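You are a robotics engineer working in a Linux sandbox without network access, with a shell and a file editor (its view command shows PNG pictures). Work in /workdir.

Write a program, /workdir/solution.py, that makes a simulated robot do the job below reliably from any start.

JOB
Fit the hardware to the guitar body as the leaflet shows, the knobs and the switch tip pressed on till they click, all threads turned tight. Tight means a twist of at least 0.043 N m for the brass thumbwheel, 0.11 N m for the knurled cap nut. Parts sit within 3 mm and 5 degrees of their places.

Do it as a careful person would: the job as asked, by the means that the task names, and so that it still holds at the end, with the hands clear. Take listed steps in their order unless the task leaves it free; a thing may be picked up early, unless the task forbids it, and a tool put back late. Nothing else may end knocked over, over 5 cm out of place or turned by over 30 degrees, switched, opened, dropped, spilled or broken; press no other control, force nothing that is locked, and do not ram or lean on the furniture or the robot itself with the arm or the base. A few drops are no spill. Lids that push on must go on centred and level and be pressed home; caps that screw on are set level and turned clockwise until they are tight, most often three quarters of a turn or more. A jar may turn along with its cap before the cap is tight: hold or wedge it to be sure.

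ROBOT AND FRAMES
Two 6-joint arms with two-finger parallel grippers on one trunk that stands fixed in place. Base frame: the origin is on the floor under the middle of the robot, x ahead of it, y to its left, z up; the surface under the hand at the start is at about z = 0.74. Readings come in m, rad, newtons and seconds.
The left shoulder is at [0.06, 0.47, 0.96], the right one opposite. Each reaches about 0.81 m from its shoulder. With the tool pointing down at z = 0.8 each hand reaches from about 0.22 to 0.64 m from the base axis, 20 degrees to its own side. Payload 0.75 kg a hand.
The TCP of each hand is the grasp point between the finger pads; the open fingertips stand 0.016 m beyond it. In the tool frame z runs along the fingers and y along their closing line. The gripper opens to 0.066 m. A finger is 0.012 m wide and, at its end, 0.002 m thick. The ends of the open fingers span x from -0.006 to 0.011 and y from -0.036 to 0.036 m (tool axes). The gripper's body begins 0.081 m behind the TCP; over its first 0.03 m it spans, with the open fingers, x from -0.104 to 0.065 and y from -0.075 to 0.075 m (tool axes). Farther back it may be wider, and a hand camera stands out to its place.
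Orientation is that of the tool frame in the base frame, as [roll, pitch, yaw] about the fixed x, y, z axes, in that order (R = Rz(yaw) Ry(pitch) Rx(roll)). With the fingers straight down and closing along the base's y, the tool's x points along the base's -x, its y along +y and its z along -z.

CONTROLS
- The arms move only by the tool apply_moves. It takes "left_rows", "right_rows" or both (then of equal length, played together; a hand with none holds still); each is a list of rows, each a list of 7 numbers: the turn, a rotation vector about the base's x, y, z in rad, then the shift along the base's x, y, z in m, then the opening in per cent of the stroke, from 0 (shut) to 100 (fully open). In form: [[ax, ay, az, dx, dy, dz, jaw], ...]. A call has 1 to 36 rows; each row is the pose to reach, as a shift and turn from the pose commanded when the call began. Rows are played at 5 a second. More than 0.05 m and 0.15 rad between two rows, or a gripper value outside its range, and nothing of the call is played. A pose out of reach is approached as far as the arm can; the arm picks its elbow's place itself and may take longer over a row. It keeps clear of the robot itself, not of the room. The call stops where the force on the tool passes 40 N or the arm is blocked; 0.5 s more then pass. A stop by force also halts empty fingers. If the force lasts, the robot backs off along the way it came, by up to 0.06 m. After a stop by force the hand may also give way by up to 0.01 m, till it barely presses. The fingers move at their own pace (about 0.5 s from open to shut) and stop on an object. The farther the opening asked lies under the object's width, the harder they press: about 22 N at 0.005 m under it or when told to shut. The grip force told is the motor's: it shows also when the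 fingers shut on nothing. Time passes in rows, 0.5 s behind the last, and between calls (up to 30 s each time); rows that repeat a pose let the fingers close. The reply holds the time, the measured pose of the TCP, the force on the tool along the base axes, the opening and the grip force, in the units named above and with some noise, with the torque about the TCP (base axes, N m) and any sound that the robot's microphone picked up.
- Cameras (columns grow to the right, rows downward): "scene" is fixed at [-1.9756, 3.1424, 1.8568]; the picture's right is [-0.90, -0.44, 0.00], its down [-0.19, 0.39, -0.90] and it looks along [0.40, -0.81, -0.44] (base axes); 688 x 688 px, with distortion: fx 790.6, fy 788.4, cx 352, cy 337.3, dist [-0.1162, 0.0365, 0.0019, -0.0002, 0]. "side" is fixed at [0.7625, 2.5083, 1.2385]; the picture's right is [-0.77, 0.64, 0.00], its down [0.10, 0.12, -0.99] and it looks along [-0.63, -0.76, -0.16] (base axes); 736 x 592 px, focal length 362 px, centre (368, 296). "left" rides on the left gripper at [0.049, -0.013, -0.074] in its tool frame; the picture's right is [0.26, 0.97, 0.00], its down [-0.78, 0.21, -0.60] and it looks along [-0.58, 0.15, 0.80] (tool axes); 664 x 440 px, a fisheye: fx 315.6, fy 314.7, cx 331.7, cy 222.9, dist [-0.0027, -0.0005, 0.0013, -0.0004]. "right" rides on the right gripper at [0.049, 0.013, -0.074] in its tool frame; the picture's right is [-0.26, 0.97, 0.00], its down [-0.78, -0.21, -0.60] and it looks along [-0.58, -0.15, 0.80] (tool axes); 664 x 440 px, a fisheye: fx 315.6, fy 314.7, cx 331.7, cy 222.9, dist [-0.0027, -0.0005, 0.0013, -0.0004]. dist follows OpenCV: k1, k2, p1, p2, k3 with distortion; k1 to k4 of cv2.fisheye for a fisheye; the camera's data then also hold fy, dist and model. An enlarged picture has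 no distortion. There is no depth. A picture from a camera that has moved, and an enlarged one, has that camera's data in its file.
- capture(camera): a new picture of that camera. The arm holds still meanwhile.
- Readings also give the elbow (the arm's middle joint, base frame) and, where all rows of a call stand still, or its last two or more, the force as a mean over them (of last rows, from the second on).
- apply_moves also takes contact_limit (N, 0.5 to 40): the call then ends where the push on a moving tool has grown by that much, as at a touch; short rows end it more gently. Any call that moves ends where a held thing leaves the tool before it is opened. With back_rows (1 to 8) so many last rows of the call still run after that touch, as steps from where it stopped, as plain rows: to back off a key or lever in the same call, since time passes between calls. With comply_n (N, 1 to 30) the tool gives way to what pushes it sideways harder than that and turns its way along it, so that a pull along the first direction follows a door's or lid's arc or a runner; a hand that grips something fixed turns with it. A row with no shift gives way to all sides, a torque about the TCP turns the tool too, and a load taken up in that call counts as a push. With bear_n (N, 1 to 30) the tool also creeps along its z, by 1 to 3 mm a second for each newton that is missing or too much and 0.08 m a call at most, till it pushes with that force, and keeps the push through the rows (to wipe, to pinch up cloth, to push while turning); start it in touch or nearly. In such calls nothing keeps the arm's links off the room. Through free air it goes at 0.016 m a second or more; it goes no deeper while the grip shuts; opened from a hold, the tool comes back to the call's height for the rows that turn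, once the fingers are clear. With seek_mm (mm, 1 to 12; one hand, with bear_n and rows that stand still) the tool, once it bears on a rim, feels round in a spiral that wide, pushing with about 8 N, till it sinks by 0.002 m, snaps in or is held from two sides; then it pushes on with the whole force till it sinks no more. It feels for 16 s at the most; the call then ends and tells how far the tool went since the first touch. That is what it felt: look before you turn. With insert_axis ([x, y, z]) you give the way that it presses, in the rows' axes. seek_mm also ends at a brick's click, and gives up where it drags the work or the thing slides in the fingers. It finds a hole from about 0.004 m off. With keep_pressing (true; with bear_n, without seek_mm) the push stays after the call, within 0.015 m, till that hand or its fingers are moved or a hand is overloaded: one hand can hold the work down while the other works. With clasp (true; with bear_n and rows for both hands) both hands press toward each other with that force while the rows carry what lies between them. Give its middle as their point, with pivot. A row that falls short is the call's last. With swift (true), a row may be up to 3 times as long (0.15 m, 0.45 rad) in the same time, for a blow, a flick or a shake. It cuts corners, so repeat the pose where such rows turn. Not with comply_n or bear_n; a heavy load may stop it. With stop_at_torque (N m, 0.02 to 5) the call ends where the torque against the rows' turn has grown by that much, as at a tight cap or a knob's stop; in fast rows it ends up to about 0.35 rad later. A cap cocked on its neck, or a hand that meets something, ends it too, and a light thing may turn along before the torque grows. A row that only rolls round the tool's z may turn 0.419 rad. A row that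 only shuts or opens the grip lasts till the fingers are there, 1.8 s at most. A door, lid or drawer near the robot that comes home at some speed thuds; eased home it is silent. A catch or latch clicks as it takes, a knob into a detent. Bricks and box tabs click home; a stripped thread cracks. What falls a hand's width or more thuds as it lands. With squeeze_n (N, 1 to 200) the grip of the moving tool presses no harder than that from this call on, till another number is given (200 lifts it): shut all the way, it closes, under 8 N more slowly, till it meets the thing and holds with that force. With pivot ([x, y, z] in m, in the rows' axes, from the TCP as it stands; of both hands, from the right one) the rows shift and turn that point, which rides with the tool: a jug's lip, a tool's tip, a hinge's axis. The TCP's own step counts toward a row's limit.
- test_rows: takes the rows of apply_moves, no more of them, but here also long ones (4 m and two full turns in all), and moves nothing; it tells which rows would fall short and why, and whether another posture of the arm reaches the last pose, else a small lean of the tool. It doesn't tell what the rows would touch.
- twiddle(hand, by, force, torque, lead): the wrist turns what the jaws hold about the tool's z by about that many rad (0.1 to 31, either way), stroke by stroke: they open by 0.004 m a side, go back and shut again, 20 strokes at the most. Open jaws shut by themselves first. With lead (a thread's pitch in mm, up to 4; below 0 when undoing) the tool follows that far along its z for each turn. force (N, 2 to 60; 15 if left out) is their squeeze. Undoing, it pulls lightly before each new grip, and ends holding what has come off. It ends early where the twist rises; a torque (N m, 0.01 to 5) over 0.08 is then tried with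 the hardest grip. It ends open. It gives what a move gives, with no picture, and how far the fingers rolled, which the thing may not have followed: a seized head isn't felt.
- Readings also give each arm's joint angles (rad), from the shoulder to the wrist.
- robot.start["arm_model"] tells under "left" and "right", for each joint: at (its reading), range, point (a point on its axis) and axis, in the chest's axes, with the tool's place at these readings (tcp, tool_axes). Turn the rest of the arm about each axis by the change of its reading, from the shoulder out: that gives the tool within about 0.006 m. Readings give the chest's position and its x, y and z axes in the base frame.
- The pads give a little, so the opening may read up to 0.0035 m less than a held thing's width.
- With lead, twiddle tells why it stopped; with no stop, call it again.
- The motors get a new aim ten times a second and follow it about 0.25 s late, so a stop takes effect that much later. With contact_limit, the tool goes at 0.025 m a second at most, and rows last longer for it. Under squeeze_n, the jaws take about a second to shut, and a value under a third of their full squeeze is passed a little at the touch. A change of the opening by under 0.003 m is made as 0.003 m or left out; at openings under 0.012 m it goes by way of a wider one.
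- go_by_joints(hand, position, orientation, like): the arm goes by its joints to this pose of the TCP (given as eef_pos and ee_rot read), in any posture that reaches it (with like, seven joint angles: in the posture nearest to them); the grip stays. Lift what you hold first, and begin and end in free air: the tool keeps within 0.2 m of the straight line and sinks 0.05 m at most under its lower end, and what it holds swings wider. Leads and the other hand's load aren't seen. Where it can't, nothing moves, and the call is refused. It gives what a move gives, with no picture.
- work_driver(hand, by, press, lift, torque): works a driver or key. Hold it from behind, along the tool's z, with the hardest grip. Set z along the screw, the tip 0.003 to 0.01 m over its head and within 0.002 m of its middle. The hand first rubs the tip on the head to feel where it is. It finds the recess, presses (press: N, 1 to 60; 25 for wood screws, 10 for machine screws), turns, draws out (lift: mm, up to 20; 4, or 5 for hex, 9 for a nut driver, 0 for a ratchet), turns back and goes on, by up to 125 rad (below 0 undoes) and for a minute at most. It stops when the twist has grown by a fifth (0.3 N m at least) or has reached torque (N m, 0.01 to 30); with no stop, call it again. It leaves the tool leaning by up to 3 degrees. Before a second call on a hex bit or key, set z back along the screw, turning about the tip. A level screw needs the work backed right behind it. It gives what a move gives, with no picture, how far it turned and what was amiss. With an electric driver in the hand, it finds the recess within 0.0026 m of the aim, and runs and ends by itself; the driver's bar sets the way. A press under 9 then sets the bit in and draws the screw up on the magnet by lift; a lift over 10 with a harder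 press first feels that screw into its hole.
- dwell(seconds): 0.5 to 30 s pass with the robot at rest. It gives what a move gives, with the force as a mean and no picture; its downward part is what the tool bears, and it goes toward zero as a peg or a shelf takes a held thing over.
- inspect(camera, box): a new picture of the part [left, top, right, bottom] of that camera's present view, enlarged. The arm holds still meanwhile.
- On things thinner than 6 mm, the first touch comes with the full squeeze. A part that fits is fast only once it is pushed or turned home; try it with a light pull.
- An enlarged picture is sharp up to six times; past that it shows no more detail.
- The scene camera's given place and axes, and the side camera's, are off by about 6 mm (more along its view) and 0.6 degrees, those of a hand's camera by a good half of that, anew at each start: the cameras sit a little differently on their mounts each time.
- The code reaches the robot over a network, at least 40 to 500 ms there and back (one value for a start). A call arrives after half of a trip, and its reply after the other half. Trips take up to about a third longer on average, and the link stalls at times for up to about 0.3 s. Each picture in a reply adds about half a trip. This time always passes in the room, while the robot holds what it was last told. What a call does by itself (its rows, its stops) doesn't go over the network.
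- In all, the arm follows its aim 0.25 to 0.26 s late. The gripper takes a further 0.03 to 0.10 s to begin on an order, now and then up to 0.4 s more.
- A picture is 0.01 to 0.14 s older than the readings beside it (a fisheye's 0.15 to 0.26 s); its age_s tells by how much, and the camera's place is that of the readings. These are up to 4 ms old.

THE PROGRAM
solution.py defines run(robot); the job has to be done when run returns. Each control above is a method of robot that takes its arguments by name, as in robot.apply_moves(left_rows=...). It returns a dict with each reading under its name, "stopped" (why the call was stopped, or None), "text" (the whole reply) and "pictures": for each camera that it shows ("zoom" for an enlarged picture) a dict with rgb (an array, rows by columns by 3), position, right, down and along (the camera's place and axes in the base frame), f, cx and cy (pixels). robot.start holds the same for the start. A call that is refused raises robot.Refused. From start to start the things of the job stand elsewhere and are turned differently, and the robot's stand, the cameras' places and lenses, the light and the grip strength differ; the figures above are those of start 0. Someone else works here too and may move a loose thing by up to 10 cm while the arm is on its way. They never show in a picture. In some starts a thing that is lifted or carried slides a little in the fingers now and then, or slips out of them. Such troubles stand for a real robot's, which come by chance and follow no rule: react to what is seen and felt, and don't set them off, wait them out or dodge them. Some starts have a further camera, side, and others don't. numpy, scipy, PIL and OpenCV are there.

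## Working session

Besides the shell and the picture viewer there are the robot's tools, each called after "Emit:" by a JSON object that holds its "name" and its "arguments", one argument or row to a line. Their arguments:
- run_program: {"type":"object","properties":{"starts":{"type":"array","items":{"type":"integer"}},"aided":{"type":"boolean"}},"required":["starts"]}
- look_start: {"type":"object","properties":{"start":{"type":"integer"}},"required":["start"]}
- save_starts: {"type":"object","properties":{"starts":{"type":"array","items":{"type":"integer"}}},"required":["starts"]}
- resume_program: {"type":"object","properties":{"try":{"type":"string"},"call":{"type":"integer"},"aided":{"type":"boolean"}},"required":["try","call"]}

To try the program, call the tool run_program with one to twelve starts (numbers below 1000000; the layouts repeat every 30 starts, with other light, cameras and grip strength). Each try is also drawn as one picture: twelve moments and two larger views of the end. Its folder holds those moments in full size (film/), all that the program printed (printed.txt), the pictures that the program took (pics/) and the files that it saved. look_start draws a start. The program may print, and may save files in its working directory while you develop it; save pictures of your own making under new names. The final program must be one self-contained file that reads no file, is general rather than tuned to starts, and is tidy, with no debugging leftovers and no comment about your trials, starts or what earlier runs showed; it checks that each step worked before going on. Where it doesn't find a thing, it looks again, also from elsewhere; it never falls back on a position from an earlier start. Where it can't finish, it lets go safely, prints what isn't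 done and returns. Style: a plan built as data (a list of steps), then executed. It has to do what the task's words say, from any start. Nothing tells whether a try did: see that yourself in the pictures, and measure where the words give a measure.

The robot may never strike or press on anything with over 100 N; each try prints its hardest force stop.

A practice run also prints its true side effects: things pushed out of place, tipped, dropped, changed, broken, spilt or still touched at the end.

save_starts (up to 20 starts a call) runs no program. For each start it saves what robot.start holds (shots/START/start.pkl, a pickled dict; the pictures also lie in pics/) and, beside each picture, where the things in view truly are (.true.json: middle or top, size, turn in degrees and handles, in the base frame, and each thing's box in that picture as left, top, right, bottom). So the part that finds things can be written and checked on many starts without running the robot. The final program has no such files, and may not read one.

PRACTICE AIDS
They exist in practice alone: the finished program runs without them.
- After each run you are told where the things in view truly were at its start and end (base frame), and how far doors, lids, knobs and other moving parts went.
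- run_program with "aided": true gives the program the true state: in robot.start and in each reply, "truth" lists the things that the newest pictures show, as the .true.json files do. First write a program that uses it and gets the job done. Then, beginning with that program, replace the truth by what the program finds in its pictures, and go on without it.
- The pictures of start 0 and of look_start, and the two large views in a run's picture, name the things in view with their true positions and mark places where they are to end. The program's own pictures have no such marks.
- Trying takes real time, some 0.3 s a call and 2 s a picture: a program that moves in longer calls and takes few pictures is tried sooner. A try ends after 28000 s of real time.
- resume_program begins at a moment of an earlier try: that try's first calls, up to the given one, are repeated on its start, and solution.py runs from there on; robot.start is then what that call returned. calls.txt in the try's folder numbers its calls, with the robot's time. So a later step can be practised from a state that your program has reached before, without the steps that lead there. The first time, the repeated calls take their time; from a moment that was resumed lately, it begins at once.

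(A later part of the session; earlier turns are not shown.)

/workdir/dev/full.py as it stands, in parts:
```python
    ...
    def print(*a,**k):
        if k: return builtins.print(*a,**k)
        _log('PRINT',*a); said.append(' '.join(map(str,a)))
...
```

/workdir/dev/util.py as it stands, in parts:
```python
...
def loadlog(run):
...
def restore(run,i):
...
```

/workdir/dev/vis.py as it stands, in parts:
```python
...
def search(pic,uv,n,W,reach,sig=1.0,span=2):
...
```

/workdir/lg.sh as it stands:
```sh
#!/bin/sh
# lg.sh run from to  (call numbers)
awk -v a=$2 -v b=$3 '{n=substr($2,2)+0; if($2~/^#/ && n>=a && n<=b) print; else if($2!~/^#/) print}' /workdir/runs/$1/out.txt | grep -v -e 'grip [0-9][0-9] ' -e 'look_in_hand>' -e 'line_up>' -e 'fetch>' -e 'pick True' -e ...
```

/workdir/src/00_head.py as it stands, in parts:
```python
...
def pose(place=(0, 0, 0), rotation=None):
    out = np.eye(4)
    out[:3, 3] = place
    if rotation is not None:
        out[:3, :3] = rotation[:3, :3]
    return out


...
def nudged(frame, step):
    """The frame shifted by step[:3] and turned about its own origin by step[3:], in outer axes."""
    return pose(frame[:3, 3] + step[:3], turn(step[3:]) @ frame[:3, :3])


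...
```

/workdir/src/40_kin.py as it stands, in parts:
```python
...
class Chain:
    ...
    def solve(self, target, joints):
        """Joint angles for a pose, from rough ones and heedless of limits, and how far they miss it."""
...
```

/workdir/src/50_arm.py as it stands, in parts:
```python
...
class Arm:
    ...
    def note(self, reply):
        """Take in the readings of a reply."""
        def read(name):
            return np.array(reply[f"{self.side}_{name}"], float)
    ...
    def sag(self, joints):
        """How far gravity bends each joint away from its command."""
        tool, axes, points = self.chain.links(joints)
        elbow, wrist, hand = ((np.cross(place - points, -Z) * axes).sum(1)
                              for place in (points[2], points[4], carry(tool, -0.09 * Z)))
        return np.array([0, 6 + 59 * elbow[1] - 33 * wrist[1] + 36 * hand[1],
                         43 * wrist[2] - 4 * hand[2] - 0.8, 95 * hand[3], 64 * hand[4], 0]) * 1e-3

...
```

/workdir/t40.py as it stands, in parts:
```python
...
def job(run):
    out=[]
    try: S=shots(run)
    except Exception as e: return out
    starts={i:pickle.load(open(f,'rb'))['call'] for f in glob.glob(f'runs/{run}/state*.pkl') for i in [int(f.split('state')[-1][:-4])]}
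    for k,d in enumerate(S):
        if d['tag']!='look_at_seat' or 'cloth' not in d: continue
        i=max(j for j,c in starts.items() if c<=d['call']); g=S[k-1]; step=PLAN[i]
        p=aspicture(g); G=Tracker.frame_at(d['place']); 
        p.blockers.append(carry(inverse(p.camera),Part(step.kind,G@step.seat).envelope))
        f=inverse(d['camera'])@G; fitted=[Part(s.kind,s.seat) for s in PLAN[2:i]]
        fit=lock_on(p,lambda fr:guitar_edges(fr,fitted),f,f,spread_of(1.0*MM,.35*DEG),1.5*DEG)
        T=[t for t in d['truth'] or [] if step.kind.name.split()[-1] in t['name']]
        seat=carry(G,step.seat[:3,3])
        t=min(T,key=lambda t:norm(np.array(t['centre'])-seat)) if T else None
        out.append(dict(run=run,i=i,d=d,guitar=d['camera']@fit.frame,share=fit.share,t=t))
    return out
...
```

```bash
cd /workdir && sed -i "s/if c<=d\['call'\]/if c<d['call']/" t40.py && OMP_NUM_THREADS=1 python3 t40.py && OMP_NUM_THREADS=1 python3 t41.py
```

```text
198
thumbwheel onto the near post
 z    [-0.2 -0.4 -0.3 -0.4 -0.4 -0.2 -0.3 -0.5  0.6 -0.5  3.9 -0.1 -0.1 -0.3 -0.2 -0.2 -0.5 -0.3  0.6 -0.3 -1. ]
 z-4  [3.8 3.6 3.7 3.6 3.6 3.8 3.7 3.5 4.6 3.5 7.9 3.9 3.9 3.7 3.8 3.8 3.5 3.7 4.6 3.7 3. ]
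 lat  [0.1 0.1 0.1 0.1 0.1 0.1 0.  0.  0.  0.1 1.  0.1 0.1 0.1 0.  0.1 0.1 0.  0.1 0.4 0.8]
 m*10 [10 10  9 10  8  9  9  8  9  9  8  9  9  9  9 10  9  9  9  8  9]
 ang  [24 24 23 24 24 24 22 22 24 23 22 24 25 24 23 24 24 24 23 21 23]
 true [787 787 787 787 787 787 787 787 787 787 787 787 787 787 787 787 787 787 787 787 787]
thumbwheel onto the far post
 z    [-0.3  0.9 -0.8 -0.7 -0.9 -0.2 -0.7 -1.1 -0.6 -0.6  2.1 -0.6 -0.6 -0.6 -0.3 -0.3 -0.7 -0.9 -0.3 -1. ]
 z-4  [3.6 4.9 3.2 3.3 3.1 3.7 3.3 2.9 3.4 3.4 6.1 3.4 3.4 3.4 3.7 3.6 3.3 3.1 3.7 3. ]
 lat  [0.3 0.1 0.3 0.4 0.5 0.2 0.3 0.3 0.3 0.4 0.3 0.3 0.5 0.4 0.2 0.3 0.3 0.3 0.3 0.2]
 m*10 [10 10  8  9  9 10  9  8  9  9  9 10  9 10 10  9  9  9 10  8]
 ang  [24 24 22 24 24 25 22 22 24 23 22 24 24 25 23 24 24 24 23 22]
 true [787 787 787 787 787 787 787 787 787 787 787 787 787 787 787 787 787 787 787 787]
bridge onto the posts
 z    [-0.5  0.3  0.2  0.9  0.8  0.9  1.1  0.6  0.7 -0.2  0.4 -1.6 -0.2  0.2 -1.8  0.3  0.3  0.7  1.   0.6]
 z-4  [3.  4.3 4.2 4.9 4.8 4.9 5.1 4.5 4.7 3.9 4.4 1.6 3.8 4.2 2.2 4.3 4.1 4.7 5.  4.6]
 lat  [0.1 0.  0.3 0.3 0.1 0.  0.6 0.6 0.6 0.6 0.5 0.1 0.2 0.2 0.2 0.7 0.1 0.5 0.4 0. ]
 m*10 [10 14 13 12 13 10 13 13 12 13 13  1 11 14 13 13 12 13 13 13]
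 ang  [27 27 29 28 43 26 27 26 23 29 29 24 43 27 26 27  9 44 25 16]
 true [797 797 797 797 797 797 797 797 797 797 797 789 797 797 797 797 797 797 797 797]
tailpiece onto the studs
 z    [-0.1 -0.8 -0.6 -0.9 -0.6 -0.5 -0.4 -0.6 -1.4 -0.1 -0.1  0.  -0.6  0.2 -0.6 -0.1  0.3 -0.6 -0.4 -0.7  0.2 -1.2]
 z-4  [3.9 3.2 3.4 3.1 3.4 3.5 3.6 3.4 2.5 2.3 3.9 4.  3.4 4.2 3.4 3.9 4.3 3.4 3.5 3.3 4.2 3.6]
 lat  [0.2 0.1 0.1 0.2 0.4 0.4 0.  0.2 0.3 0.2 0.1 0.6 0.8 0.1 0.6 0.6 0.4 0.3 0.3 0.4 0.2 0.3]
 m*10 [12  9  8  8  8 10 10  8  8  1 10  8  8  9  8  9 11  9  9 10 11  7]
 ang  [33 32 31 33 31 31 32 34 31 42 35 36 32 33 34 33 34 33 34 29 12 34]
 true [794 794 794 794 794 794 794 794 794 794 794 794 794 794 794 794 794 794 794 794 794 794]
cap nut onto the near stud
 z    [-0.1 -0.1  0.   0.3  0.   0.2  0.1 -0.2  0.1 -0.1 -0.3  0.3  0.1 -0.3 -0.4  0.  -0.4 -0.  -0.3]
 z-4  [3.9 3.9 4.  4.3 4.  3.9 4.1 3.8 4.1 3.9 3.7 4.3 4.1 3.7 3.6 4.  3.6 4.  3.7]
 lat  [0.1 0.1 0.  0.4 0.  0.1 0.1 0.2 0.  0.  0.1 0.  0.  0.1 0.1 0.  0.2 0.  0.3]
 m*10 [9 9 9 8 8 8 9 9 9 9 9 8 9 9 9 9 9 9 9]
 ang  [23 24 23 23 23 19 21 23 24 23 22 23 24 21 24 23 24 22 22]
 true [805 805 805 805 805 805 805 805 805 805 805 805 805 805 805 805 805 805 805]
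cap nut onto the far stud
 z    [-0.7 -0.2 -0.9 -1.6 -0.2 -0.7 -0.5 -0.5 -0.4 -0.6 -0.8 -0.7 -0.7 -0.1 -1.1 -1.5 -0.  -0.1]
 z-4  [3.3 3.8 3.1 2.4 3.8 3.3 3.5 3.4 3.6 3.3 3.2 3.3 3.3 3.9 2.9 2.5 4.  3.9]
 lat  [0.5 0.2 0.3 0.5 0.4 0.4 0.4 0.5 0.3 0.4 0.5 0.5 0.2 0.3 0.2 0.5 0.2 0.5]
 m*10 [8 9 8 9 8 8 8 8 8 9 9 9 9 8 8 8 9 8]
 ang  [24 22 23 23 24 21 21 24 21 22 24 24 22 23 23 24 22 23]
 true [805 805 805 805 805 805 805 805 805 805 805 805 805 805 805 805 805 805]
cream pickup into the neck cavity
 z    [ 0.3  0.2  0.3  0.1  0.1 -0.6  0.8  2.   0.5 -0.3 -3.9  1.   0.8 -0.6  0.2  0.6  0.3  0.3  0.1  1.1]
 z-4  [4.3 4.2 4.3 4.1 4.1 3.4 4.8 6.  4.5 3.7 0.1 5.  4.8 3.4 4.2 4.6 4.3 4.3 4.1 5.1]
 lat  [0.3 0.6 0.4 0.5 0.6 0.3 0.7 1.3 0.5 0.3 0.  0.8 0.6 0.3 0.2 0.2 0.3 0.3 0.2 1.6]
 m*10 [14 12 13 12 12 14 10  9 11 13 14 12  9 12 13 11 11 13 12  8]
 ang  [30 19 21 18 28 18 23 17 18 20 20 19 21 19 25 22 22 19 21 25]
 true [781 781 781 781 781 781 781 781 781 781 781 781 781 781 781 781 781 781 781 781]
black pickup into the bridge cavity
 z    [-0.7 -0.8 -1.1  0.2 -0.7 -0.8 -1.7 -0.2  0.8  0.4  0.5 -0.4 -0.4 -2.   0.2 -0.8  0.2]
 z-4  [3.3 3.1 2.9 4.2 3.3 3.2 2.1 3.8 4.2 3.9 4.4 3.5 3.7 2.  4.2 3.2 4.2]
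 lat  [0.6 1.4 0.5 1.3 0.4 1.1 0.7 0.9 0.4 0.1 0.4 0.5 1.5 1.1 0.3 1.  0.7]
 m*10 [11 10  9 10 11 11 10 11  9 10 10  9  8 12 11 10  6]
 ang  [25 25 25 24 24 24 24 19 21 17 20 26 24 21 19 29 23]
 true [781 781 781 781 781 781 781 781 781 781 781 781 781 781 781 781 781]
knob onto the first shaft
 z    [ 0.6 -0.9 -1.7 -1.7 -1.4  0.  -1.5 -1.   1.7  1.5 -1.4 -1.  -0.7 -1.  -0.5 -1.1  0.6 -0.4]
 z-4  [4.6 3.1 2.5 2.5 2.8 3.8 2.7 3.  5.3 5.2 2.7 2.9 3.2 3.1 3.4 3.  4.3 3.6]
 lat  [0.6 0.4 0.3 0.3 0.4 0.1 0.3 0.3 0.6 0.2 0.2 0.4 0.4 0.2 0.4 0.4 0.3 0.4]
 m*10 [ 9 10  8  7  8 10  9 10  6  6  9 10  9  9  9  8  8  9]
 ang  [23 19 21 22 23 23 20 23 22 22 22 24 26 25 22 23 22 23]
 true [795 794 794 794 794 794 794 794 794 794 794 794 794 794 794 794 794 794]
knob onto the second shaft
 z    [-0.3 -0.6  0.2  0.6  1.4  0.9  0.4  0.5  1.   1.2  1.1]
 z-4  [3.6 3.4 4.1 4.3 5.2 4.7 4.2 4.3 4.7 4.8 4.8]
 lat  [0.5 1.  0.5 0.3 0.7 0.4 0.2 0.6 0.8 0.5 0.3]
 m*10 [9 8 7 7 5 8 8 7 6 8 6]
 ang  [40 44 38 22 30 24 24 33 23 21 20]
 true [794 794 794 794 794 794 794 794 794 794 794]
switch tip onto the lever
 z    [ 0.2  0.7  1.   0.8  0.5 -0.3  0.9  1.1  1.   0.5 -0.1 -0. ]
 z-4  [4.2 4.5 5.  4.7 4.5 3.6 4.9 5.1 4.9 4.5 3.8 3.9]
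 lat  [0.1 0.  0.1 0.2 0.1 0.  0.1 0.1 0.3 0.1 0.1 0.1]
 m*10 [10 10 10 10  8 10 10  9 10 10 10  8]
 ang  [27 28 22 20 38 25 22 19 20  6 21 21]
 true [805 804 804 805 804 804 804 805 805 805 805 804]
```

```bash
cd /workdir && grep -n "STEP" runs/020_start13/out.txt; ./lg.sh 020_start13 215 275 260
```

```text
1:   0.0 #0  ==== STEP 0 look over the table
15:  90.2 #60  ==== STEP 1 bring the guitar body within reach
48: 187.6 #107  ==== STEP 2 thumbwheel onto the near post
112: 326.9 #171  ==== STEP 3 thumbwheel onto the far post
174: 464.5 #234  ==== STEP 4 bridge onto the posts
#215 move miss [-0.6 -0.7 0.2] z 799.6 F [ 1.7 1.9 -2. ]
#217 roll to 2.80 at 2.79 z 799.0 F [1.1 0.9 0. ]
#220 move miss [1.1 0. 1.2] z 798.5 F [ 3.4 4.8 -0.2]
#221 move miss [1.4 1.1 0.9] z 798.8 F [-0.6 -0.4 -2. ]
#222 move miss [0.3 0.3 0.4] z 799.3 F [-0.8 0.2 -1.2]
#224 roll to 2.80 at 0.18 z 799.1 F [-0.4 0. -0.1] T [0.03, 0.0, -0.17] w 18.2 TQ
#226 roll to 0.00 at 0.00 z 799.3 F [-1.6 -0.7 0. ]
#227 move miss [0.2 0.3 0.3] z 799.4 F [-1.9 -3.5 0.6]
#229 roll to 2.80 at 0.15 z 799.3 F [ 0.2 0.6 -0.3] T [0.05, 0.03, -0.16] w 18.2 TQ
#231 move miss [1.1 1.4 3.5] z 823.8 F [-1.2 -0.8 -2.7]
#231 turn_tight True
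#233 glance_at_guitar [-0.2 -0.2 -0.2] [-0.1 -0.1 -0.1] place [387.4 -21.9] 326.0 true [391.9 -24.9] -34
#234 look_at_seat off [-0. -0.7 0.5] tilt 0.3 m0.96 | true off [2.2 0.8] foot 2 tilt 0
#234 PRINT done: thumbwheel onto the far post
#234 ==== STEP 4 bridge onto the posts
#234 examine> bridge [690. 282. 744.5] tilt 0 head 84 m0.69 None
#239 examine bridge [690. 286.3 745.6] tilt 2 head 87 m0.80 | err [-7. 6.3 -1.4] ttilt 0 tyaw -6.0
#239 restage> 
#239 pick> left bridge lean 36 twist 210 off 0
#242 move miss [-2. 0.3 -3.4] z 783.3 F [-2.6 1.1 0.7]
#243 move miss [-2.1 0.2 -3.1] z 763.4 F [-4.9 0.6 0.8]
#244 move miss [ 0.7 -0.1 1.5] z 758.8 F [ 4.5 -1.3 -2.2]
#245 move miss [ 0.5 -0.5 1.4] z 759.0 F [ 3.5 -0.8 -2.7]
#246 move miss [1. 0.6 0.2] z 760.1 F [ 1.2 -0.2 -0.9]
#247 grip 0 -> F [ 1.1 -0.3 -1.1]
#248 move miss [ 1.2 -0.5 3.7] z 798.9 F [ 5.7 0.3 -2. ]
#249 look_in_hand [ 3.1 0.7 25.2] rot [ 1.1 35.7 0. ] m0.86
#249 put_down> 
#250 move miss [ 0.8 -0.9 -1.6] z 929.6 F [ 0.2 -0.2 -2.2]
#252 move miss [1.1 1.5 0.7] z 776.7 F [-1.4 -0.3 0.3]
#253 move miss [ 1.1 0.3 -0.7] z 762.2 F [-2.2 0.1 1.6]
#254 grip 0 -> F [ 0.2 -0.3 -2.9]
#256 examine> bridge [428.8 433.7 744.3] tilt 1 head 174 m0.86 lean 8 twist 180 off 0
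#260 examine bridge [426.6 433. 745.2] tilt 1 head 175 m1.38 | err [-7.4 3. -1.8] ttilt 0 tyaw 84.0
#260 pick> left bridge lean 8 twist 180 off 0
#261 move miss [ 0.8 -0.1 2.2] z 775.7 F [0.5 0.4 1. ]
#262 move miss [-0.6 0.1 1.3] z 757.0 F [-1.5 0. 2.3]
#263 move miss [-0.6 0.8 -1.4] z 759.7 F [ 3.1 -0.9 -1.8]
#264 move miss [0. 0.4 0.5] z 757.8 F [-0.4 0.9 1.9]
#265 grip 0 -> F [ 1.5 0.2 -0.3]
#266 PRINT bridge onto the posts: the bridge slipped out of the fingers
#266 recover> 
#267 grip 0 -> F [0.7 0.2 0.4]
#270 study_guitar> 
#274 glance_at_guitar [-0.6 -0.3 -0.6] [ 0. 0.1 -0.1] place [385.8 -23.1] 326.0 true [391.9 -24.9] -34
```

```bash
cd /workdir && cat > t42.py <<'EOF'
import re,glob,sys
# depth sequences per step
from collections import defaultdict
D=defaultdict(list)
for f in sorted(glob.glob('runs/019*/out.txt')+glob.glob('runs/020*/out.txt')):
    step=None;cur=None
    for l in open(f):
        m=re.search(r'STEP (\d+)',l)
        if m: step=int(m.group(1))
        if 'insert>' in l: cur=[f.split('/')[1][2:]]; D[step].append(cur)
        if cur is None: continue
        if 'line_up>' in l: cur.append('|')
        m=re.search(r'glance_at_guitar \[([^\]]*)\].*held in G',l)
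        if m: cur.append('(z%.1f)'%float(m.group(1).split()[2]))
        m=re.search(r'depth_in (\S+)',l)
        if m: cur.append(m.group(1))
        if 'push_till_click ' in l: cur.append(l.split()[-1])
        if 'look_at_seat' in l or 'STEP' in l or 'fetch>' in l: cur=None
for s in sorted(D):
    print('step',s)
    for c in D[s]: print('  ',' '.join(c)[:230])
EOF
python3 t42.py
```

```text
step 2
   9_start0 | (z0.5) 6.2 14.1
   9_start2 | (z0.6) 4.3 13.6
   9_start26 | (z-0.2) 4.8 13.1
   9_start29 | (z0.1) 5.6 14.2
   9_start3 | (z0.4) 6.6 14.0
   9_start4 | (z0.6) 4.6 14.1
   9_start5 | (z0.7) 5.6 14.3
   9_start7 | (z-0.3) 7.2 13.7
   9_start8 | (z0.3) 1.2 6.1 14.4
   0_start10 | (z0.6) 5.7 13.7
   0_start12 | (z0.9) 5.6 14.9
   0_start13 | (z0.3) 4.3 14.4
   0_start17 | (z0.0) 6.1 13.9
   0_start2 | (z0.5) 5.7 13.7
   0_start20 | (z0.1) 5.7 13.8
   0_start21 | (z0.8) 1.0 6.0 14.5
   0_start24 | (z-0.4) 5.9 12.4
   0_start3 | (z0.2) 0.5 4.0 13.5
   0_start6 | (z0.9) 2.0 4.8 14.7
   0_start7 | (z-0.4) 5.9 13.9
   0_start9 |
   0_start9 | (z0.1) 5.2 14.0
step 3
   9_start0 | (z-0.2) 1.2 5.4 14.0
   9_start2 | (z0.1) 1.5 5.7 13.0
   9_start26 | (z-0.0) 4.9 14.4
   9_start29 | (z-0.2) 5.3 13.8
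   9_start3 | (z0.0) 1.5 2.0 5.1 14.4
   9_start4 | (z-0.1) 4.6 13.9
   9_start5 | (z-0.3) 5.0 13.8
   9_start7 | (z-0.2) 6.5 14.0
   9_start8 | (z-0.1) 5.3 14.0
   0_start10 | (z0.1) 6.1 12.8
   0_start12 | (z-0.2) 2.0 6.0 14.4
   0_start13 | (z-0.3) 5.4 14.2
   0_start17 | (z-0.2) 6.3 13.8
   0_start2 | (z-0.3) 6.0 14.4
   0_start20 | (z0.0) 4.0 14.1
   0_start21 | (z0.1) 3.8 13.7
   0_start24 | (z0.3) 5.8 13.9
   0_start3 | (z-0.2) 2.0 5.5 14.1
   0_start6 | (z-0.1) 5.3 14.3
   0_start7 | (z-0.2) 6.0 14.0
step 4
   9_start0 | (z0.3) 4.4 10.3
   9_start2 | (z0.1) 6.4 9.3
   9_start26 | (z-0.3) -0.6 0.5 7.6 9.9
   9_start29 | (z0.3) 7.1 9.3
   9_start3 | (z0.4) -0.0 0.2 0.1 0.1 | (z-0.3) -0.4 -0.5 -0.5 -0.5 | (z-0.2) 5.2 8.8
   9_start4 | (z-0.3) 3.8 10.0
   9_start5 | (z0.7) 6.7 9.9
   9_start7 | (z-0.1) 4.2 9.9
   9_start8 | (z0.1) 4.0 8.0
   0_start10 | (z1.0) 5.7 9.9
   0_start12 | (z0.1) 8.0 9.8
   0_start13 | (z4.0) 5.3 7.1
   0_start17 | (z0.3) 8.1 9.9
   0_start2 | (z0.3) 6.5 7.6
   0_start20 | (z0.4) 7.0 9.3
   0_start21 | (z0.5) 4.3 9.6
   0_start24 | (z0.1) 5.6 10.0
   0_start3 | (z0.1) 4.9 9.3
   0_start6 | (z-0.5) 4.3 8.9
   0_start7 | (z-0.3) 3.6 9.2
step 5
   9_start0 | (z0.1) 7.0 18.5
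   9_start2 | (z0.6) 4.2 15.8
   9_start26 | (z-0.2) 6.5 19.3
   9_start29 | (z0.4) 5.4 19.3
   9_start3 | (z0.3) 5.0 17.6
   9_start4 | (z-0.4) 6.0 18.3
   9_start5 | (z0.5) 0.6 2.8 19.3
   9_start7 | (z-0.3) 6.1 18.8
   9_start8 | (z-0.3) 6.5 19.6
   0_start10 | (z1.1) 1.1 5.2 19.0
   0_start10 | (z0.6) 6.5 17.0
   0_start12 | (z1.3) 7.2 20.0
   0_start17 | (z0.2) 5.8 18.9
   0_start17 | (z0.1) 7.8 17.3
   0_start2 | (z0.3) 5.8 19.2
   0_start2 | (z0.2) 5.5 18.1
   0_start20 | (z0.6) 6.4 19.2
   0_start21 | (z0.1) 5.7 19.1
   0_start24 | (z0.3) 0.7 8.6 18.4
   0_start3 | (z0.3) 4.6 18.0
   0_start6 | (z1.4) 3.5 21.4
   0_start7 | (z-0.0) 6.8 19.4
step 8
   9_start0 | (z0.2) 5.1 11.6
   9_start26 | (z0.9) 1.3 5.3 12.5
   9_start29 | (z0.1) 5.5 11.4
   9_start3 | (z0.0) 4.5 12.9
   9_start4 | (z0.9) 5.7 12.4
   9_start5 | (z0.5) 5.5 13.7
   9_start7 | (z0.3) 4.8 11.4
   9_start8 | (z-0.0) 8.0 13.3
   9_start8 | (z-0.2) 7.5 13.3
   0_start10 |
   0_start10 | (z-0.4) 5.7 11.8
   0_start12 | (z-0.4) 6.7 12.9
   0_start12 | (z-0.8) 4.5 11.6
   0_start17 | (z0.4) 7.1 12.4
   0_start2 | (z-0.1) 5.6 11.7
   0_start20 | (z-0.2) 5.4 11.3
   0_start21 | (z0.3) 4.3 11.6
   0_start24 | (z-0.2) 3.5 9.1
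   0_start3 | (z-0.1) 6.1 13.2
   0_start6 | (z-0.5) 5.1 12.3
   0_start7 | (z0.0) 5.3 12.6
step 9
   9_start0 | (z0.3) 6.5 12.6
   9_start26 | (z1.0) 2.6 4.6 11.2
   9_start29 | (z0.3) 4.8 11.9
   9_start3 | (z0.3) 5.5 12.4
   9_start4 | (z0.2) 5.1 10.4
   9_start5 | (z1.1) 2.4 5.6 12.1
   9_start7 |
   9_start7 |
   9_start7 |
   9_start7 |
   9_start8 | (z0.7) 7.2 14.2
   0_start10 | (z1.1) 7.2 10.3
   0_start12 | (z-0.2) 4.9 11.9
   0_start17 | (z0.6) 3.3 7.1
   0_start2 | (z0.0) 7.1 12.3
   0_start20 | (z0.3) 6.9 12.6
   0_start21 | (z0.1) 5.4 10.1
   0_start24 | (z0.8) 4.5 9.7
   0_start3 | (z0.1) 5.4 8.1
   0_start6 | (z-0.1) 6.6 12.3
   0_start7 | (z0.2) 4.0 9.7
step 10
   9_start0 | (z1.3) 5.7 9.3 False
   9_start26 | (z-1.9) 5.3 9.9 True
   9_start29 | (z-1.7) 4.6 8.8 True
   9_start3 | (z-2.1) 4.4 9.3 True
   9_start4 | (z-0.9) 1.0 4.7 9.3 True
   9_start5 | (z-0.4) 5.3 8.6 True
   9_start8 | (z1.4) 4.8 9.8 True
   0_start10 | (z1.4) 4.6 9.5 True
   0_start12 | (z0.4) 1.1 5.9 9.7 True
   0_start17 | (z0.9) 0.8 1.0 1.0 0.9 | (z0.1) 0.4 0.3 0.3 0.5 | (z0.6) 0.8 0.8 2.7 6.8 9.9 True
   0_start2 | (z1.2) 4.3 9.8 True
   0_start20 | (z0.5) 0.4 0.6 0.5 0.6 | (z0.2) 0.6 0.5 0.5 0.5 | (z0.4) 1.0 1.0 2.2 7.2 9.5 True
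   0_start21 | (z1.3) 2.5 5.8 10.3 True
   0_start24 | (z0.3) 5.6 10.8 True
   0_start3 | (z0.5) 2.7 6.1 10.7 True
   0_start6 | (z1.6) 5.0 10.3 True
   0_start7 | (z0.3) 6.5 10.9 True
step 11
   9_start0 |
   9_start0 |
   9_start0 |
   9_start0 |
   9_start26 | (z-0.4) 5.2 10.1 True
   9_start8 | (z-0.4) 4.3 9.7 True
   0_start10 | (z0.4) 5.9 10.0 True
   0_start12 | (z0.7) 4.6 9.6 True
   0_start17 | (z0.4) 6.0 10.1 True
   0_start2 | (z1.2) 4.6 9.3 True
   0_start21 | (z1.4) 4.6 9.3 True
   0_start24 | (z0.1) 5.7 9.9 True
   0_start3 | (z0.8) 5.8 10.3 True
   0_start6 | (z0.5) 5.3 10.2 True
   0_start7 | (z0.3) 4.4 10.2 True
step 12
   9_start26 | (z0.3) 3.3 4.3 True
   9_start8 | (z1.0) 3.5 4.9 True
   0_start10 |
   0_start10 | (z1.0) 3.7 3.6 True
   0_start12 | (z1.3) 3.4 3.6 True
   0_start17 | (z0.5) 3.1 3.2 True
   0_start2 | (z0.3) 1.5 1.4 1.8 1.5 | (z0.2) 3.0 2.9 True
   0_start21 | (z0.3) 2.5 2.5 2.6 2.2 | (z-0.0) 2.1 2.1 2.2 1.9 | (z0.1) 0.3 -0.5 -0.4 2.3 | (z0.0) 1.0 0.6 0.9 0.9 | (z0.1) 0.8 1.2 0.8 1.0
   0_start21 | (z0.4) 1.4 -0.1 2.4 2.4 | (z-0.1) 2.1 0.9 2.1 2.2 | (z-0.1) -1.1 -1.1 0.7 1.4 | (z-0.1) -0.4 1.3 1.4 1.5 | (z-0.2) 1.7 1.3 1.2 1.4
   0_start21 | (z0.7) 0.4 0.9 0.1 1.9 | (z-0.0) 1.0 1.5 1.7 1.8 | (z-0.2) -1.0 -0.9 0.7 1.6 | (z-0.4) -0.6 -0.3 1.7 1.5 | (z-0.4) -1.4 0.8 1.0 1.1
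   0_start21 | (z0.1) 2.9 2.8 True
   0_start24 | (z0.9) 2.6 2.9 4.8 True
   0_start3 | (z0.3) 3.0 3.5 True
   0_start6 | (z-0.6) 3.1 3.1 True
   0_start6 | (z0.3) 0.9 2.7 3.1 4.5 True
   0_start7 | (z-0.6) 3.8 3.8 True
```

```bash
cd /workdir && awk '/STEP 12/{f=1} f' runs/020_start21/out.txt | grep -e rub -e depth_in -e 'line_up>' -e 'look_in_hand ' -e glance -e push| sed 's/^ *[0-9.]* #/#/; s/  */ /g; s/ T \[[^]]*\]//; s/place.*held in G//' | cut -c1-150 | head -90
```

```text
#711 look_in_hand [ 2.3 -0.1 17.8] rot [ 0.4 -0.7 0. ] m1.00
#711 line_up> 
#715 look_in_hand [ 2.3 -0.1 17.8] rot [ 0.4 -0.7 0. ] m1.00
#716 glance_at_guitar [0.6 0. 0.3] [ 0. -0. 0.2]  [-88.9 10.1 50.5] tilt 0.0 yaw 89.7 true [-87. 10.2 50. ] ttilt 0 tyaw -111
#720 depth_in 2.5
#721 rub [1. 1.5] off [0. 0.1 3. ] F [-4.2 -9.1 4.5] w 9.6 
#721 depth_in 2.5
#722 rub [2. 2.5] off [0. 0.1 2.9] F [-5.6 -9.2 4.3] w 9.6 
#722 depth_in 2.6
#723 rub [3. 3.] off [0.2 0.3 3.3] F [-5.6 -9.5 3.8] w 9.6 
#723 depth_in 2.2
#724 line_up> 
#726 look_in_hand [ 3.2 -0.1 17.4] rot [0.5 2.8 0. ] m0.95
#727 glance_at_guitar [ 0.4 -0.2 -0. ] [ 0.1 -0.1 0.1]  [-87.3 10.1 46.8] tilt 3.8 yaw 89.7 true [-85.6 10.2 47. ] ttilt 5 tyaw -116
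#734 depth_in 2.1
#735 rub [1. 1.5] off [-0.3 -0.1 3.4] F [-3.9 -6.4 2.6] w 9.6 
#735 depth_in 2.1
#736 rub [2. 2.5] off [-0.3 0.1 3.3] F [-5.2 -8.5 4.5] w 9.6 
#736 depth_in 2.2
#737 rub [3. 3.] off [-0.2 0.2 3.6] F [-5.3 -9.3 4.3] w 9.6 
#737 depth_in 1.9
#738 line_up> 
#740 look_in_hand [ 3.4 -0.1 17.4] rot [0.5 3.4 0. ] m0.89
#741 glance_at_guitar [ 0.3 -0.2 0.1] [ 0.1 -0. 0.2]  [-87.6 9.9 47.7] tilt 1.1 yaw 89.8 true [-85.6 10.2 47. ] ttilt 3 tyaw -116
#748 depth_in 0.3
#749 rub [1. 1.5] off [1.5 3.1 6. ] F [-3.3 -4.9 4.5] w 9.6 
#749 depth_in -0.5
#750 rub [2. 2.5] off [0.9 2.4 5.9] F [-3.5 -5. 3.7] w 9.6 
#750 depth_in -0.4
#751 rub [3. 3.] off [0.4 0.8 3.2] F [-4.9 -8.8 4.6] w 9.6 
#751 depth_in 2.3
#752 line_up> 
#754 look_in_hand [ 3.9 -0. 16.9] rot [0.5 5.9 0. ] m0.90
#755 glance_at_guitar [0.1 0. 0. ] [ 0.1 -0.1 0.1]  [-88.2 12.2 44.5] tilt 1.9 yaw 89.8 true [-86.3 12.3 44. ] ttilt 4 tyaw -117
#761 depth_in 1.0
#762 rub [1. 1.5] off [-0. 0.3 5. ] F [-5.2 -9.1 4.3] w 9.6 
#762 depth_in 0.6
#763 rub [2. 2.5] off [0. 0.3 4.6] F [-5.4 -8.7 2.6] w 9.6 
#763 depth_in 0.9
#764 rub [3. 3.] off [0.1 0.4 4.6] F [-4. -7.9 2.6] w 9.6 
#764 depth_in 0.9
#765 line_up> 
#767 look_in_hand [ 4. -0. 16.9] rot [0.5 6.5 0. ] m0.99
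#768 glance_at_guitar [0.2 0.3 0.1] [ 0.2 -0. 0.1]  [-88.5 11.7 46.2] tilt 0.2 yaw 89.7 true [-86.3 12.3 46. ] ttilt 2 tyaw -117
#772 depth_in 0.8
#773 rub [1. 1.5] off [-0.1 0.1 4.3] F [ -4.7 -10.1 3.7] w 9.6 
#773 depth_in 1.2
#774 rub [2. 2.5] off [-0.1 0.1 4.7] F [-4.6 -9.4 2.9] w 9.6 
#774 depth_in 0.8
#775 rub [3. 3.] off [0.1 0.2 4.5] F [ -6.1 -10.4 3.5] w 9.6 
#775 depth_in 1.0
#788 glance_at_guitar [ 0.8 -0.8 0.1] [-0.1 -0.2 -0.2] place [389.5 -39.6] 315.5 true [388.3 -40.7] -45
#791 glance_at_guitar [ 0.2 0.3 -0.6] [-0.2 0.1 -0.1] place [390. -38.8] 315.5 true [388.3 -40.7] -45
#799 look_in_hand [ 2. -0.1 17.5] rot [ 0.3 -1. 0. ] m1.00
#799 line_up> 
#803 look_in_hand [ 2.1 -0.1 17.6] rot [ 0.4 -0.9 0. ] m0.94
#804 glance_at_guitar [-0.2 -0.2 0.4] [ 0. -0.1 0.1]  [-89.2 10.7 49.2] tilt 0.3 yaw 90.0 true [-87. 11.6 48. ] ttilt 1 tyaw -121
#807 depth_in 1.4
#808 rub [1. 1.5] off [0.9 1.3 5.7] F [-3.1 -5.8 4.6] w 9.6 
#808 depth_in -0.1
#809 rub [2. 2.5] off [ 0.4 -0.3 3.1] F [ -5.2 -10.9 3.9] w 9.6 
#809 depth_in 2.4
#810 rub [3. 3.] off [ 0.5 -0.1 3.1] F [ -5.5 -11.4 3.1] w 9.6 
#810 depth_in 2.4
#811 line_up> 
#813 look_in_hand [ 2.5 -0.1 17.4] rot [0.5 1.3 0. ] m0.89
#814 glance_at_guitar [ 0. -0.2 -0.1] [0. 0. 0.]  [-88.3 9.5 48.6] tilt 2.4 yaw 90.0 true [-87. 10.2 48. ] ttilt 4 tyaw -120
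#817 depth_in 2.1
#818 rub [1. 1.5] off [-0.1 -0. 4.6] F [ -6. -10.3 5.3] w 9.6 
#818 depth_in 0.9
#819 rub [2. 2.5] off [-0.1 0. 3.4] F [-6.5 -9.9 4.5] w 9.6 
#819 depth_in 2.1
#820 rub [3. 3.] off [ 0. -0. 3.3] F [-5.9 -9.5 3.9] w 9.6 
#820 depth_in 2.2
#821 line_up> 
#823 look_in_hand [ 3.2 0. 17.1] rot [0.5 3.8 0. ] m1.00
#824 glance_at_guitar [ 0.3 -0.4 -0.1] [ 0. -0.1 0.2]  [-87.3 10.1 47.9] tilt 2.7 yaw 89.5 true [-84.9 10.9 47. ] ttilt 5 tyaw -120
#827 depth_in -1.1
#828 rub [1. 1.5] off [1.5 2. 6.6] F [-3.3 -6.6 5.2] w 9.6 
#828 depth_in -1.1
#829 rub [2. 2.5] off [-0.2 0.5 4.8] F [-5. -9.5 5.8] w 9.6 
#829 depth_in 0.7
#830 rub [3. 3.] off [-0.2 0.5 4.1] F [-4.7 -9.8 4. ] w 9.6 
#830 depth_in 1.4
#831 line_up> 
#833 look_in_hand [ 3.7 0. 16.7] rot [0.5 5.9 0. ] m0.95
#834 glance_at_guitar [ 0. -0.1 -0.1] [ 0.1 -0.1 0.1]  [-88.1 11.8 45.2] tilt 1.8 yaw 90.1 true [-86.3 12.3 44. ] ttilt 4 tyaw -120
#836 depth_in -0.4
#837 rub [1. 1.5] off [-0.1 0.3 4.2] F [-3.9 -8.8 4.8] w 9.6 
#837 depth_in 1.3
```

```bash
cd /workdir && ./lg.sh 020_start13 275 345 240 | grep -v "^#[0-9]* move miss.*z [89][0-9][0-9].*xx"
```

```text
#277 glance_at_guitar [1.2 0.1 0.5] [ 0. -0.2 0.1] place [386.2 -23. ] 326.0 true [391.9 -24.9] -34
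#277 survey> 
#292 update cream pickup 546 268 m0.89; black pickup 432 326 m0.84; tailpiece 564 422 m0.85; bridge 424 426 m0.82; knob 662 -334 m0.87; knob 670 -406 m0.85; cap nut 394 -326 m0.83; switch tip 420 -264 m0.80; cap nut 419 -404 m1.00
#292 examine> bridge [424. 426. 744.5] tilt 0 head 168 m0.82 lean 8 twist 180 off 0
#295 examine bridge [422.7 428.3 745. ] tilt 1 head 167 m1.42 | err [-7.3 3.3 -2. ] ttilt 0 tyaw 76.0
#295 pick> left bridge lean 8 twist 180 off 0
#296 move miss [ 0.1 0. -0.2] z 777.9 F [ 1.5 -0.7 1.7]
#297 move miss [ 1.4 -0.3 0.6] z 757.5 F [-3.3 -0.2 1.9]
#298 move miss [0.1 1. 0.3] z 757.8 F [-0.8 -0.4 -1.8]
#299 grip 0 -> F [-0.3 1. 0.8]
#300 move miss [-0.5 -0.9 -0.5] z 798.4 F [ 0.4 0.4 -3.2]
#301 look_in_hand [ 4.2 0. 16.3] rot [0.1 7.9 0. ] m1.18
#301 insert> 
#302 move miss [-0.1 -0. 0.4] z 891.7 F [-0.2 -0.8 -3.5]
#304 move miss [0.9 0.3 2. ] z 833.7 F [-0.8 2.7 0.3]
#305 look_in_hand [ 4.5 -0. 17.3] rot [0.1 8.4 0. ] m1.26
#306 glance_at_guitar [0. 0. 4.] [-0. -0.1 0. ] place [386.8 -23.8] 325.9 true [391.9 -24.9] -34 held in G [ -1.3 -48.4 33.1] tilt 0.9 yaw 179.9 true [ 1.7 -47.2 34. ] ttilt 1 tyaw 90
#307 move miss [-0.2 -0.8 5.5] z 820.8 F [ 3.6 -8.7 -0.5]
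#308 move miss [ 0.4 -1.8 4. ] z 822.4 F [ 2.2 -2.5 -1.1]
#309 move miss [-1.8 2.5 -4.9] z 831.3 F [ 3.1 -6.4 -0.6]
#310 move miss [-0.4 -1.5 3.8] z 822.5 F [ 5.1 -8. -1.2]
#311 move miss [-0.5 0.6 -2.7] z 829.1 F [-0.3 -1. -1.8]
#312 move miss [ 0.4 -0.8 -1.6] z 828.0 F [-1.5 3.3 -1.6]
#313 move miss [ 0.1 -0.3 -0.2] z 817.6 F [ 2. -1.7 -0.3]
#313 depth_in 5.3
#314 move miss [ 0.6 -0.6 -4.4] z 815.8 F [-0.9 -0.2 6.8]
#314 depth_in 7.1
#315 rub [1.] off [ 1.6 -2.8 7.1] F [ 3.7 -8.5 1.3]
#316 grip 0 -> F [-1.3 2.5 -1.6]
#320 glance_at_guitar [-0.1 0.4 -1.4] [ 0. -0. 0.] place [386.5 -22.8] 325.9 true [391.9 -24.9] -34
#321 look_at_seat None | true off [ 8.3 -28.5] foot -3 tilt 129
#321 PRINT bridge onto the posts: the bridge is not home
#321 recover> 
#325 study_guitar> 
#328 glance_at_guitar [-0.5 -0.1 -1.5] [ 0.1 0.1 -0.1] place [386.1 -23.5] 325.9 true [391.9 -24.9] -34
#331 glance_at_guitar [1.4 0.3 0.4] [ 0. -0.2 0.2] place [386.6 -23.5] 325.9 true [391.9 -24.9] -34
#331 examine> bridge [359.6 -62.6 805.5] tilt 0 head -34 m1.00 lean 8 twist 0 off 0
#334 examine None
#334 look_about> 
#341 update cream pickup 534 272 m0.81; black pickup 438 336 m0.76; bridge 350 -92 m0.65; tailpiece 558 400 m0.59; knob 650 -332 m0.76; cap nut 416 -406 m0.73; switch tip 418 -270 m0.69; cap nut 390 -330 m0.68; cap nut 730 -200 m0.40; switc
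#341 examine> bridge [350. -92. 786.5] tilt 0 head 144 m0.65 lean 15 twist 180 off 0
```

```bash
cd /workdir && cat calls.py; python3 calls.py 020_start13 302 318 left | cut -c1-250
```

```text
exec(open('dev/util.py').read())
np.set_printoptions(precision=2)
run,a,b,side=sys.argv[1],int(sys.argv[2]),int(sys.argv[3]),sys.argv[4]
L=[l for l in loadlog(run) if l[0]!='note']
for i in range(a,b+1):
    name,kw,r=L[i]
    if side+'_joint angles' not in r: print(i,name,r.get('refused','')); continue
    print(i,name,len(kw.get(side+'_rows',[])),np.round(np.array(r[side+'_eef_pos'])*1000).tolist(),np.array(r[side+'_joint angles'])[MOVING_JOINTS],'w',r[side+'_gripper_width'],'F',r[side+'_ft_force'],r['stopped'] or '',[l[:160] for l in r['text'].splitlines() if 'short' in l or 'heard' in l])
302 apply_moves 3 [432.0, 425.0, 894.0] [ 0.11  0.09  2.06  0.02  0.81 -0.02] w 0.0131 F [-0.2, -0.8, -3.5]  []
303 go_by_joints 0 [361.0, -73.0, 895.0] [ 1.08  1.04  0.42 -0.06  1.51  0.59] w 0.0131 F [-2.3, 5.5, -1.2]  []
304 apply_moves 4 [364.0, -75.0, 837.0] [ 1.08  1.07  0.56 -0.07  1.35  0.6 ] w 0.0131 F [-0.8, 2.7, 0.3]  []
305 inspect 
306 inspect 
307 apply_moves 2 [365.0, -74.0, 826.0] [ 1.08  1.07  0.61 -0.07  1.3   0.61] w 0.0131 F [3.6, -8.7, -0.5]  []
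308 apply_moves 2 [365.0, -73.0, 827.0] [ 1.08  1.06  0.61 -0.07  1.3   0.61] w 0.0131 F [2.2, -2.5, -1.1]  []
309 apply_moves 2 [367.0, -78.0, 836.0] [ 1.08  1.06  0.58 -0.07  1.31  0.61] w 0.0131 F [3.1, -6.4, -0.6]  []
310 apply_moves 2 [366.0, -74.0, 827.0] [ 1.08  1.06  0.61 -0.08  1.29  0.62] w 0.0131 F [5.1, -8.0, -1.2]  []
311 apply_moves 2 [366.0, -76.0, 834.0] [ 1.08  1.06  0.6  -0.07  1.31  0.62] w 0.0131 F [-0.3, -1.0, -1.8]  []
312 apply_moves 2 [365.0, -74.0, 833.0] [ 1.08  1.06  0.61 -0.07  1.31  0.61] w 0.0131 F [-1.5, 3.3, -1.6]  []
313 apply_moves 6 [365.0, -75.0, 822.0] [ 1.08  1.06  0.63 -0.07  1.27  0.61] w 0.0131 F [2.0, -1.7, -0.3]  []
314 apply_moves 4 [365.0, -74.0, 821.0] [ 1.08  1.06  0.63 -0.07  1.27  0.61] w 0.0131 F [-0.9, -0.2, 6.8]  []
315 apply_moves 9 [367.0, -78.0, 822.0] [ 1.08  1.07  0.61 -0.07  1.27  0.62] w 0.0131 F [3.7, -8.5, 1.3]  []
316 apply_moves 1 [368.0, -79.0, 827.0] [ 1.08  1.07  0.6  -0.08  1.28  0.62] w 0.0131 F [-1.3, 2.5, -1.6]  []
317 apply_moves 3 [368.0, -80.0, 830.0] [ 1.08  1.07  0.59 -0.08  1.28  0.61] w 0.0231 F [3.7, -5.5, -0.3]  []
318 apply_moves 4 [369.0, -81.0, 860.0] [ 1.08  1.06  0.51 -0.07  1.37  0.6 ] w 0.0231 F [0.2, -1.1, -1.9]  []
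```

```bash
cd /workdir && cat > t43.py <<'EOF'
exec(open('dev/util.py').read())
np.set_printoptions(precision=3)
run,a,b,side=sys.argv[1],int(sys.argv[2]),int(sys.argv[3]),sys.argv[4]
B=restore(run,0); arm=B.arms[side]; print(arm.chain.limits.T)
L=[l for l in loadlog(run) if l[0]!='note']
cmd=None
for i in range(1,b+1):
    name,kw,r=L[i]
    if side+'_joint angles' not in r: continue
    arm.note(r)
    if name=='go_by_joints' and kw['hand']==side: cmd=pose(kw['position'],Rotation.from_euler('xyz',kw['orientation']).as_matrix())
    elif side+'_rows' in kw and cmd is not None:
        row=kw[side+'_rows'][-1]; cmd=nudged(cmd,np.r_[row[3:6],row[:3]])
    else: continue
    if i>=a:
        q,m=arm.chain.solve(cmd,arm.joints)
        print(i,name[:5],'q',arm.joints,'cmd-q+sag',((q-arm.joints+arm.sag(arm.joints))*1000).round().astype(int),'miss %.4f'%m,np.array(r[side+'_ft_force']),r['stopped'] or '')
print(arm.sag(arm.joints))
print(r['text'])
EOF
python3 t43.py 020_start13 302 318 left | cut -c1-250
```

```text
[[-3.054 -1.815  0.035 -3.054 -1.833 -3.054]
 [ 3.054  1.222  3.107  3.054  2.199  3.054]]
302 apply q [ 0.114  0.088  2.06   0.02   0.805 -0.018] cmd-q+sag [  0 -14  -8  -5   2  13] miss 0.0000 [-0.2 -0.8 -3.5] 
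303 go_by q [ 1.084  1.045  0.416 -0.062  1.514  0.589] cmd-q+sag [  1  22 -26  -4   9   7] miss 0.0000 [-2.3  5.5 -1.2] 
304 apply q [ 1.082  1.073  0.555 -0.065  1.351  0.605] cmd-q+sag [ -6   3  20  -2 -10   3] miss 0.0000 [-0.8  2.7  0.3] 
307 apply q [ 1.082  1.067  0.606 -0.071  1.297  0.614] cmd-q+sag [  3 -22   6  -3   2   3] miss 0.0000 [ 3.6 -8.7 -0.5] 
308 apply q [ 1.082  1.062  0.61  -0.071  1.301  0.614] cmd-q+sag [  4 -19  -7  -3   2  -8] miss 0.0000 [ 2.2 -2.5 -1.1] 
309 apply q [ 1.082  1.06   0.587 -0.072  1.305  0.607] cmd-q+sag [  4 -18  10  -3  -3  -1] miss 0.0000 [ 3.1 -6.4 -0.6] 
310 apply q [ 1.083  1.06   0.614 -0.078  1.295  0.618] cmd-q+sag [  3 -16  -1   4   4  -1] miss 0.0000 [ 5.1 -8.  -1.2] 
311 apply q [ 1.083  1.06   0.594 -0.072  1.309  0.615] cmd-q+sag [  1 -19   3   3  -5 -10] miss 0.0000 [-0.3 -1.  -1.8] 
312 apply q [ 1.083  1.056  0.605 -0.071  1.308  0.614] cmd-q+sag [  2 -11   9   0 -10 -10] miss 0.0000 [-1.5  3.3 -1.6] 
313 apply q [ 1.083  1.062  0.628 -0.072  1.274  0.613] cmd-q+sag [ 2 12  1 -1  0 -4] miss 0.0000 [ 2.  -1.7 -0.3] 
314 apply q [ 1.083  1.064  0.63  -0.073  1.273  0.614] cmd-q+sag [  1  16   3   0 -14   1] miss 0.0000 [-0.9 -0.2  6.8] 
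315 apply q [ 1.083  1.069  0.615 -0.074  1.266  0.616] cmd-q+sag [-5 -9 15  2 -4 -6] miss 0.0000 [ 3.7 -8.5  1.3] 
316 apply q [ 1.083  1.07   0.599 -0.077  1.277  0.615] cmd-q+sag [  1  -5  18   3 -15  -3] miss 0.0000 [-1.3  2.5 -1.6] 
317 apply q [ 1.083  1.069  0.593 -0.075  1.277  0.611] cmd-q+sag [ 1 -3  7 -1 -3  1] miss 0.0000 [ 3.7 -5.5 -0.3] 
318 apply q [ 1.083  1.06   0.508 -0.074  1.369  0.6  ] cmd-q+sag [  1 -21  13   2 -13  -4] miss 0.0000 [ 0.2 -1.1 -1.9] 
[0.    0.026 0.011 0.001 0.001 0.   ]
clock: 605.5
left_eef_pos: [0.3689, -0.0808, 0.8605]
left_ee_rot: [-3.087, 0.211, 2.658]
left_ft_force: [0.2, -1.1, -1.9]
left_torque: [-0.06, -0.04, 0.01]
left_gripper_width: 0.0231
left_finger_force: 0.2
left_joint angles: [1.084, 1.058, 0.0, 0.513, -0.075, 1.367, 0.6]
left_elbow: [0.1959, 0.213, 1.0548]
right_eef_pos: [0.2849, -0.4053, 0.9997]
right_ee_rot: [-3.098, -0.096, -3.124]
right_ft_force: [0.4, -0.5, -0.9]
right_torque: [0.04, 0.02, -0.02]
right_gripper_width: 0.066
right_finger_force: 0.1
right_joint angles: [0.293, -0.321, 0.0, 2.11, -0.016, 1.457, 0.276]
right_elbow: [0.0238, -0.4809, 1.2628]
left joints allow a turn about the tool's z of: [3.665, -2.443]
chest position: [0.0001, -0.0, 0.96]
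chest axes: [[1.0, 0.0, 0.0], [0.0, 1.0, 0.0], [0.0, 0.0, 1.0]]
```

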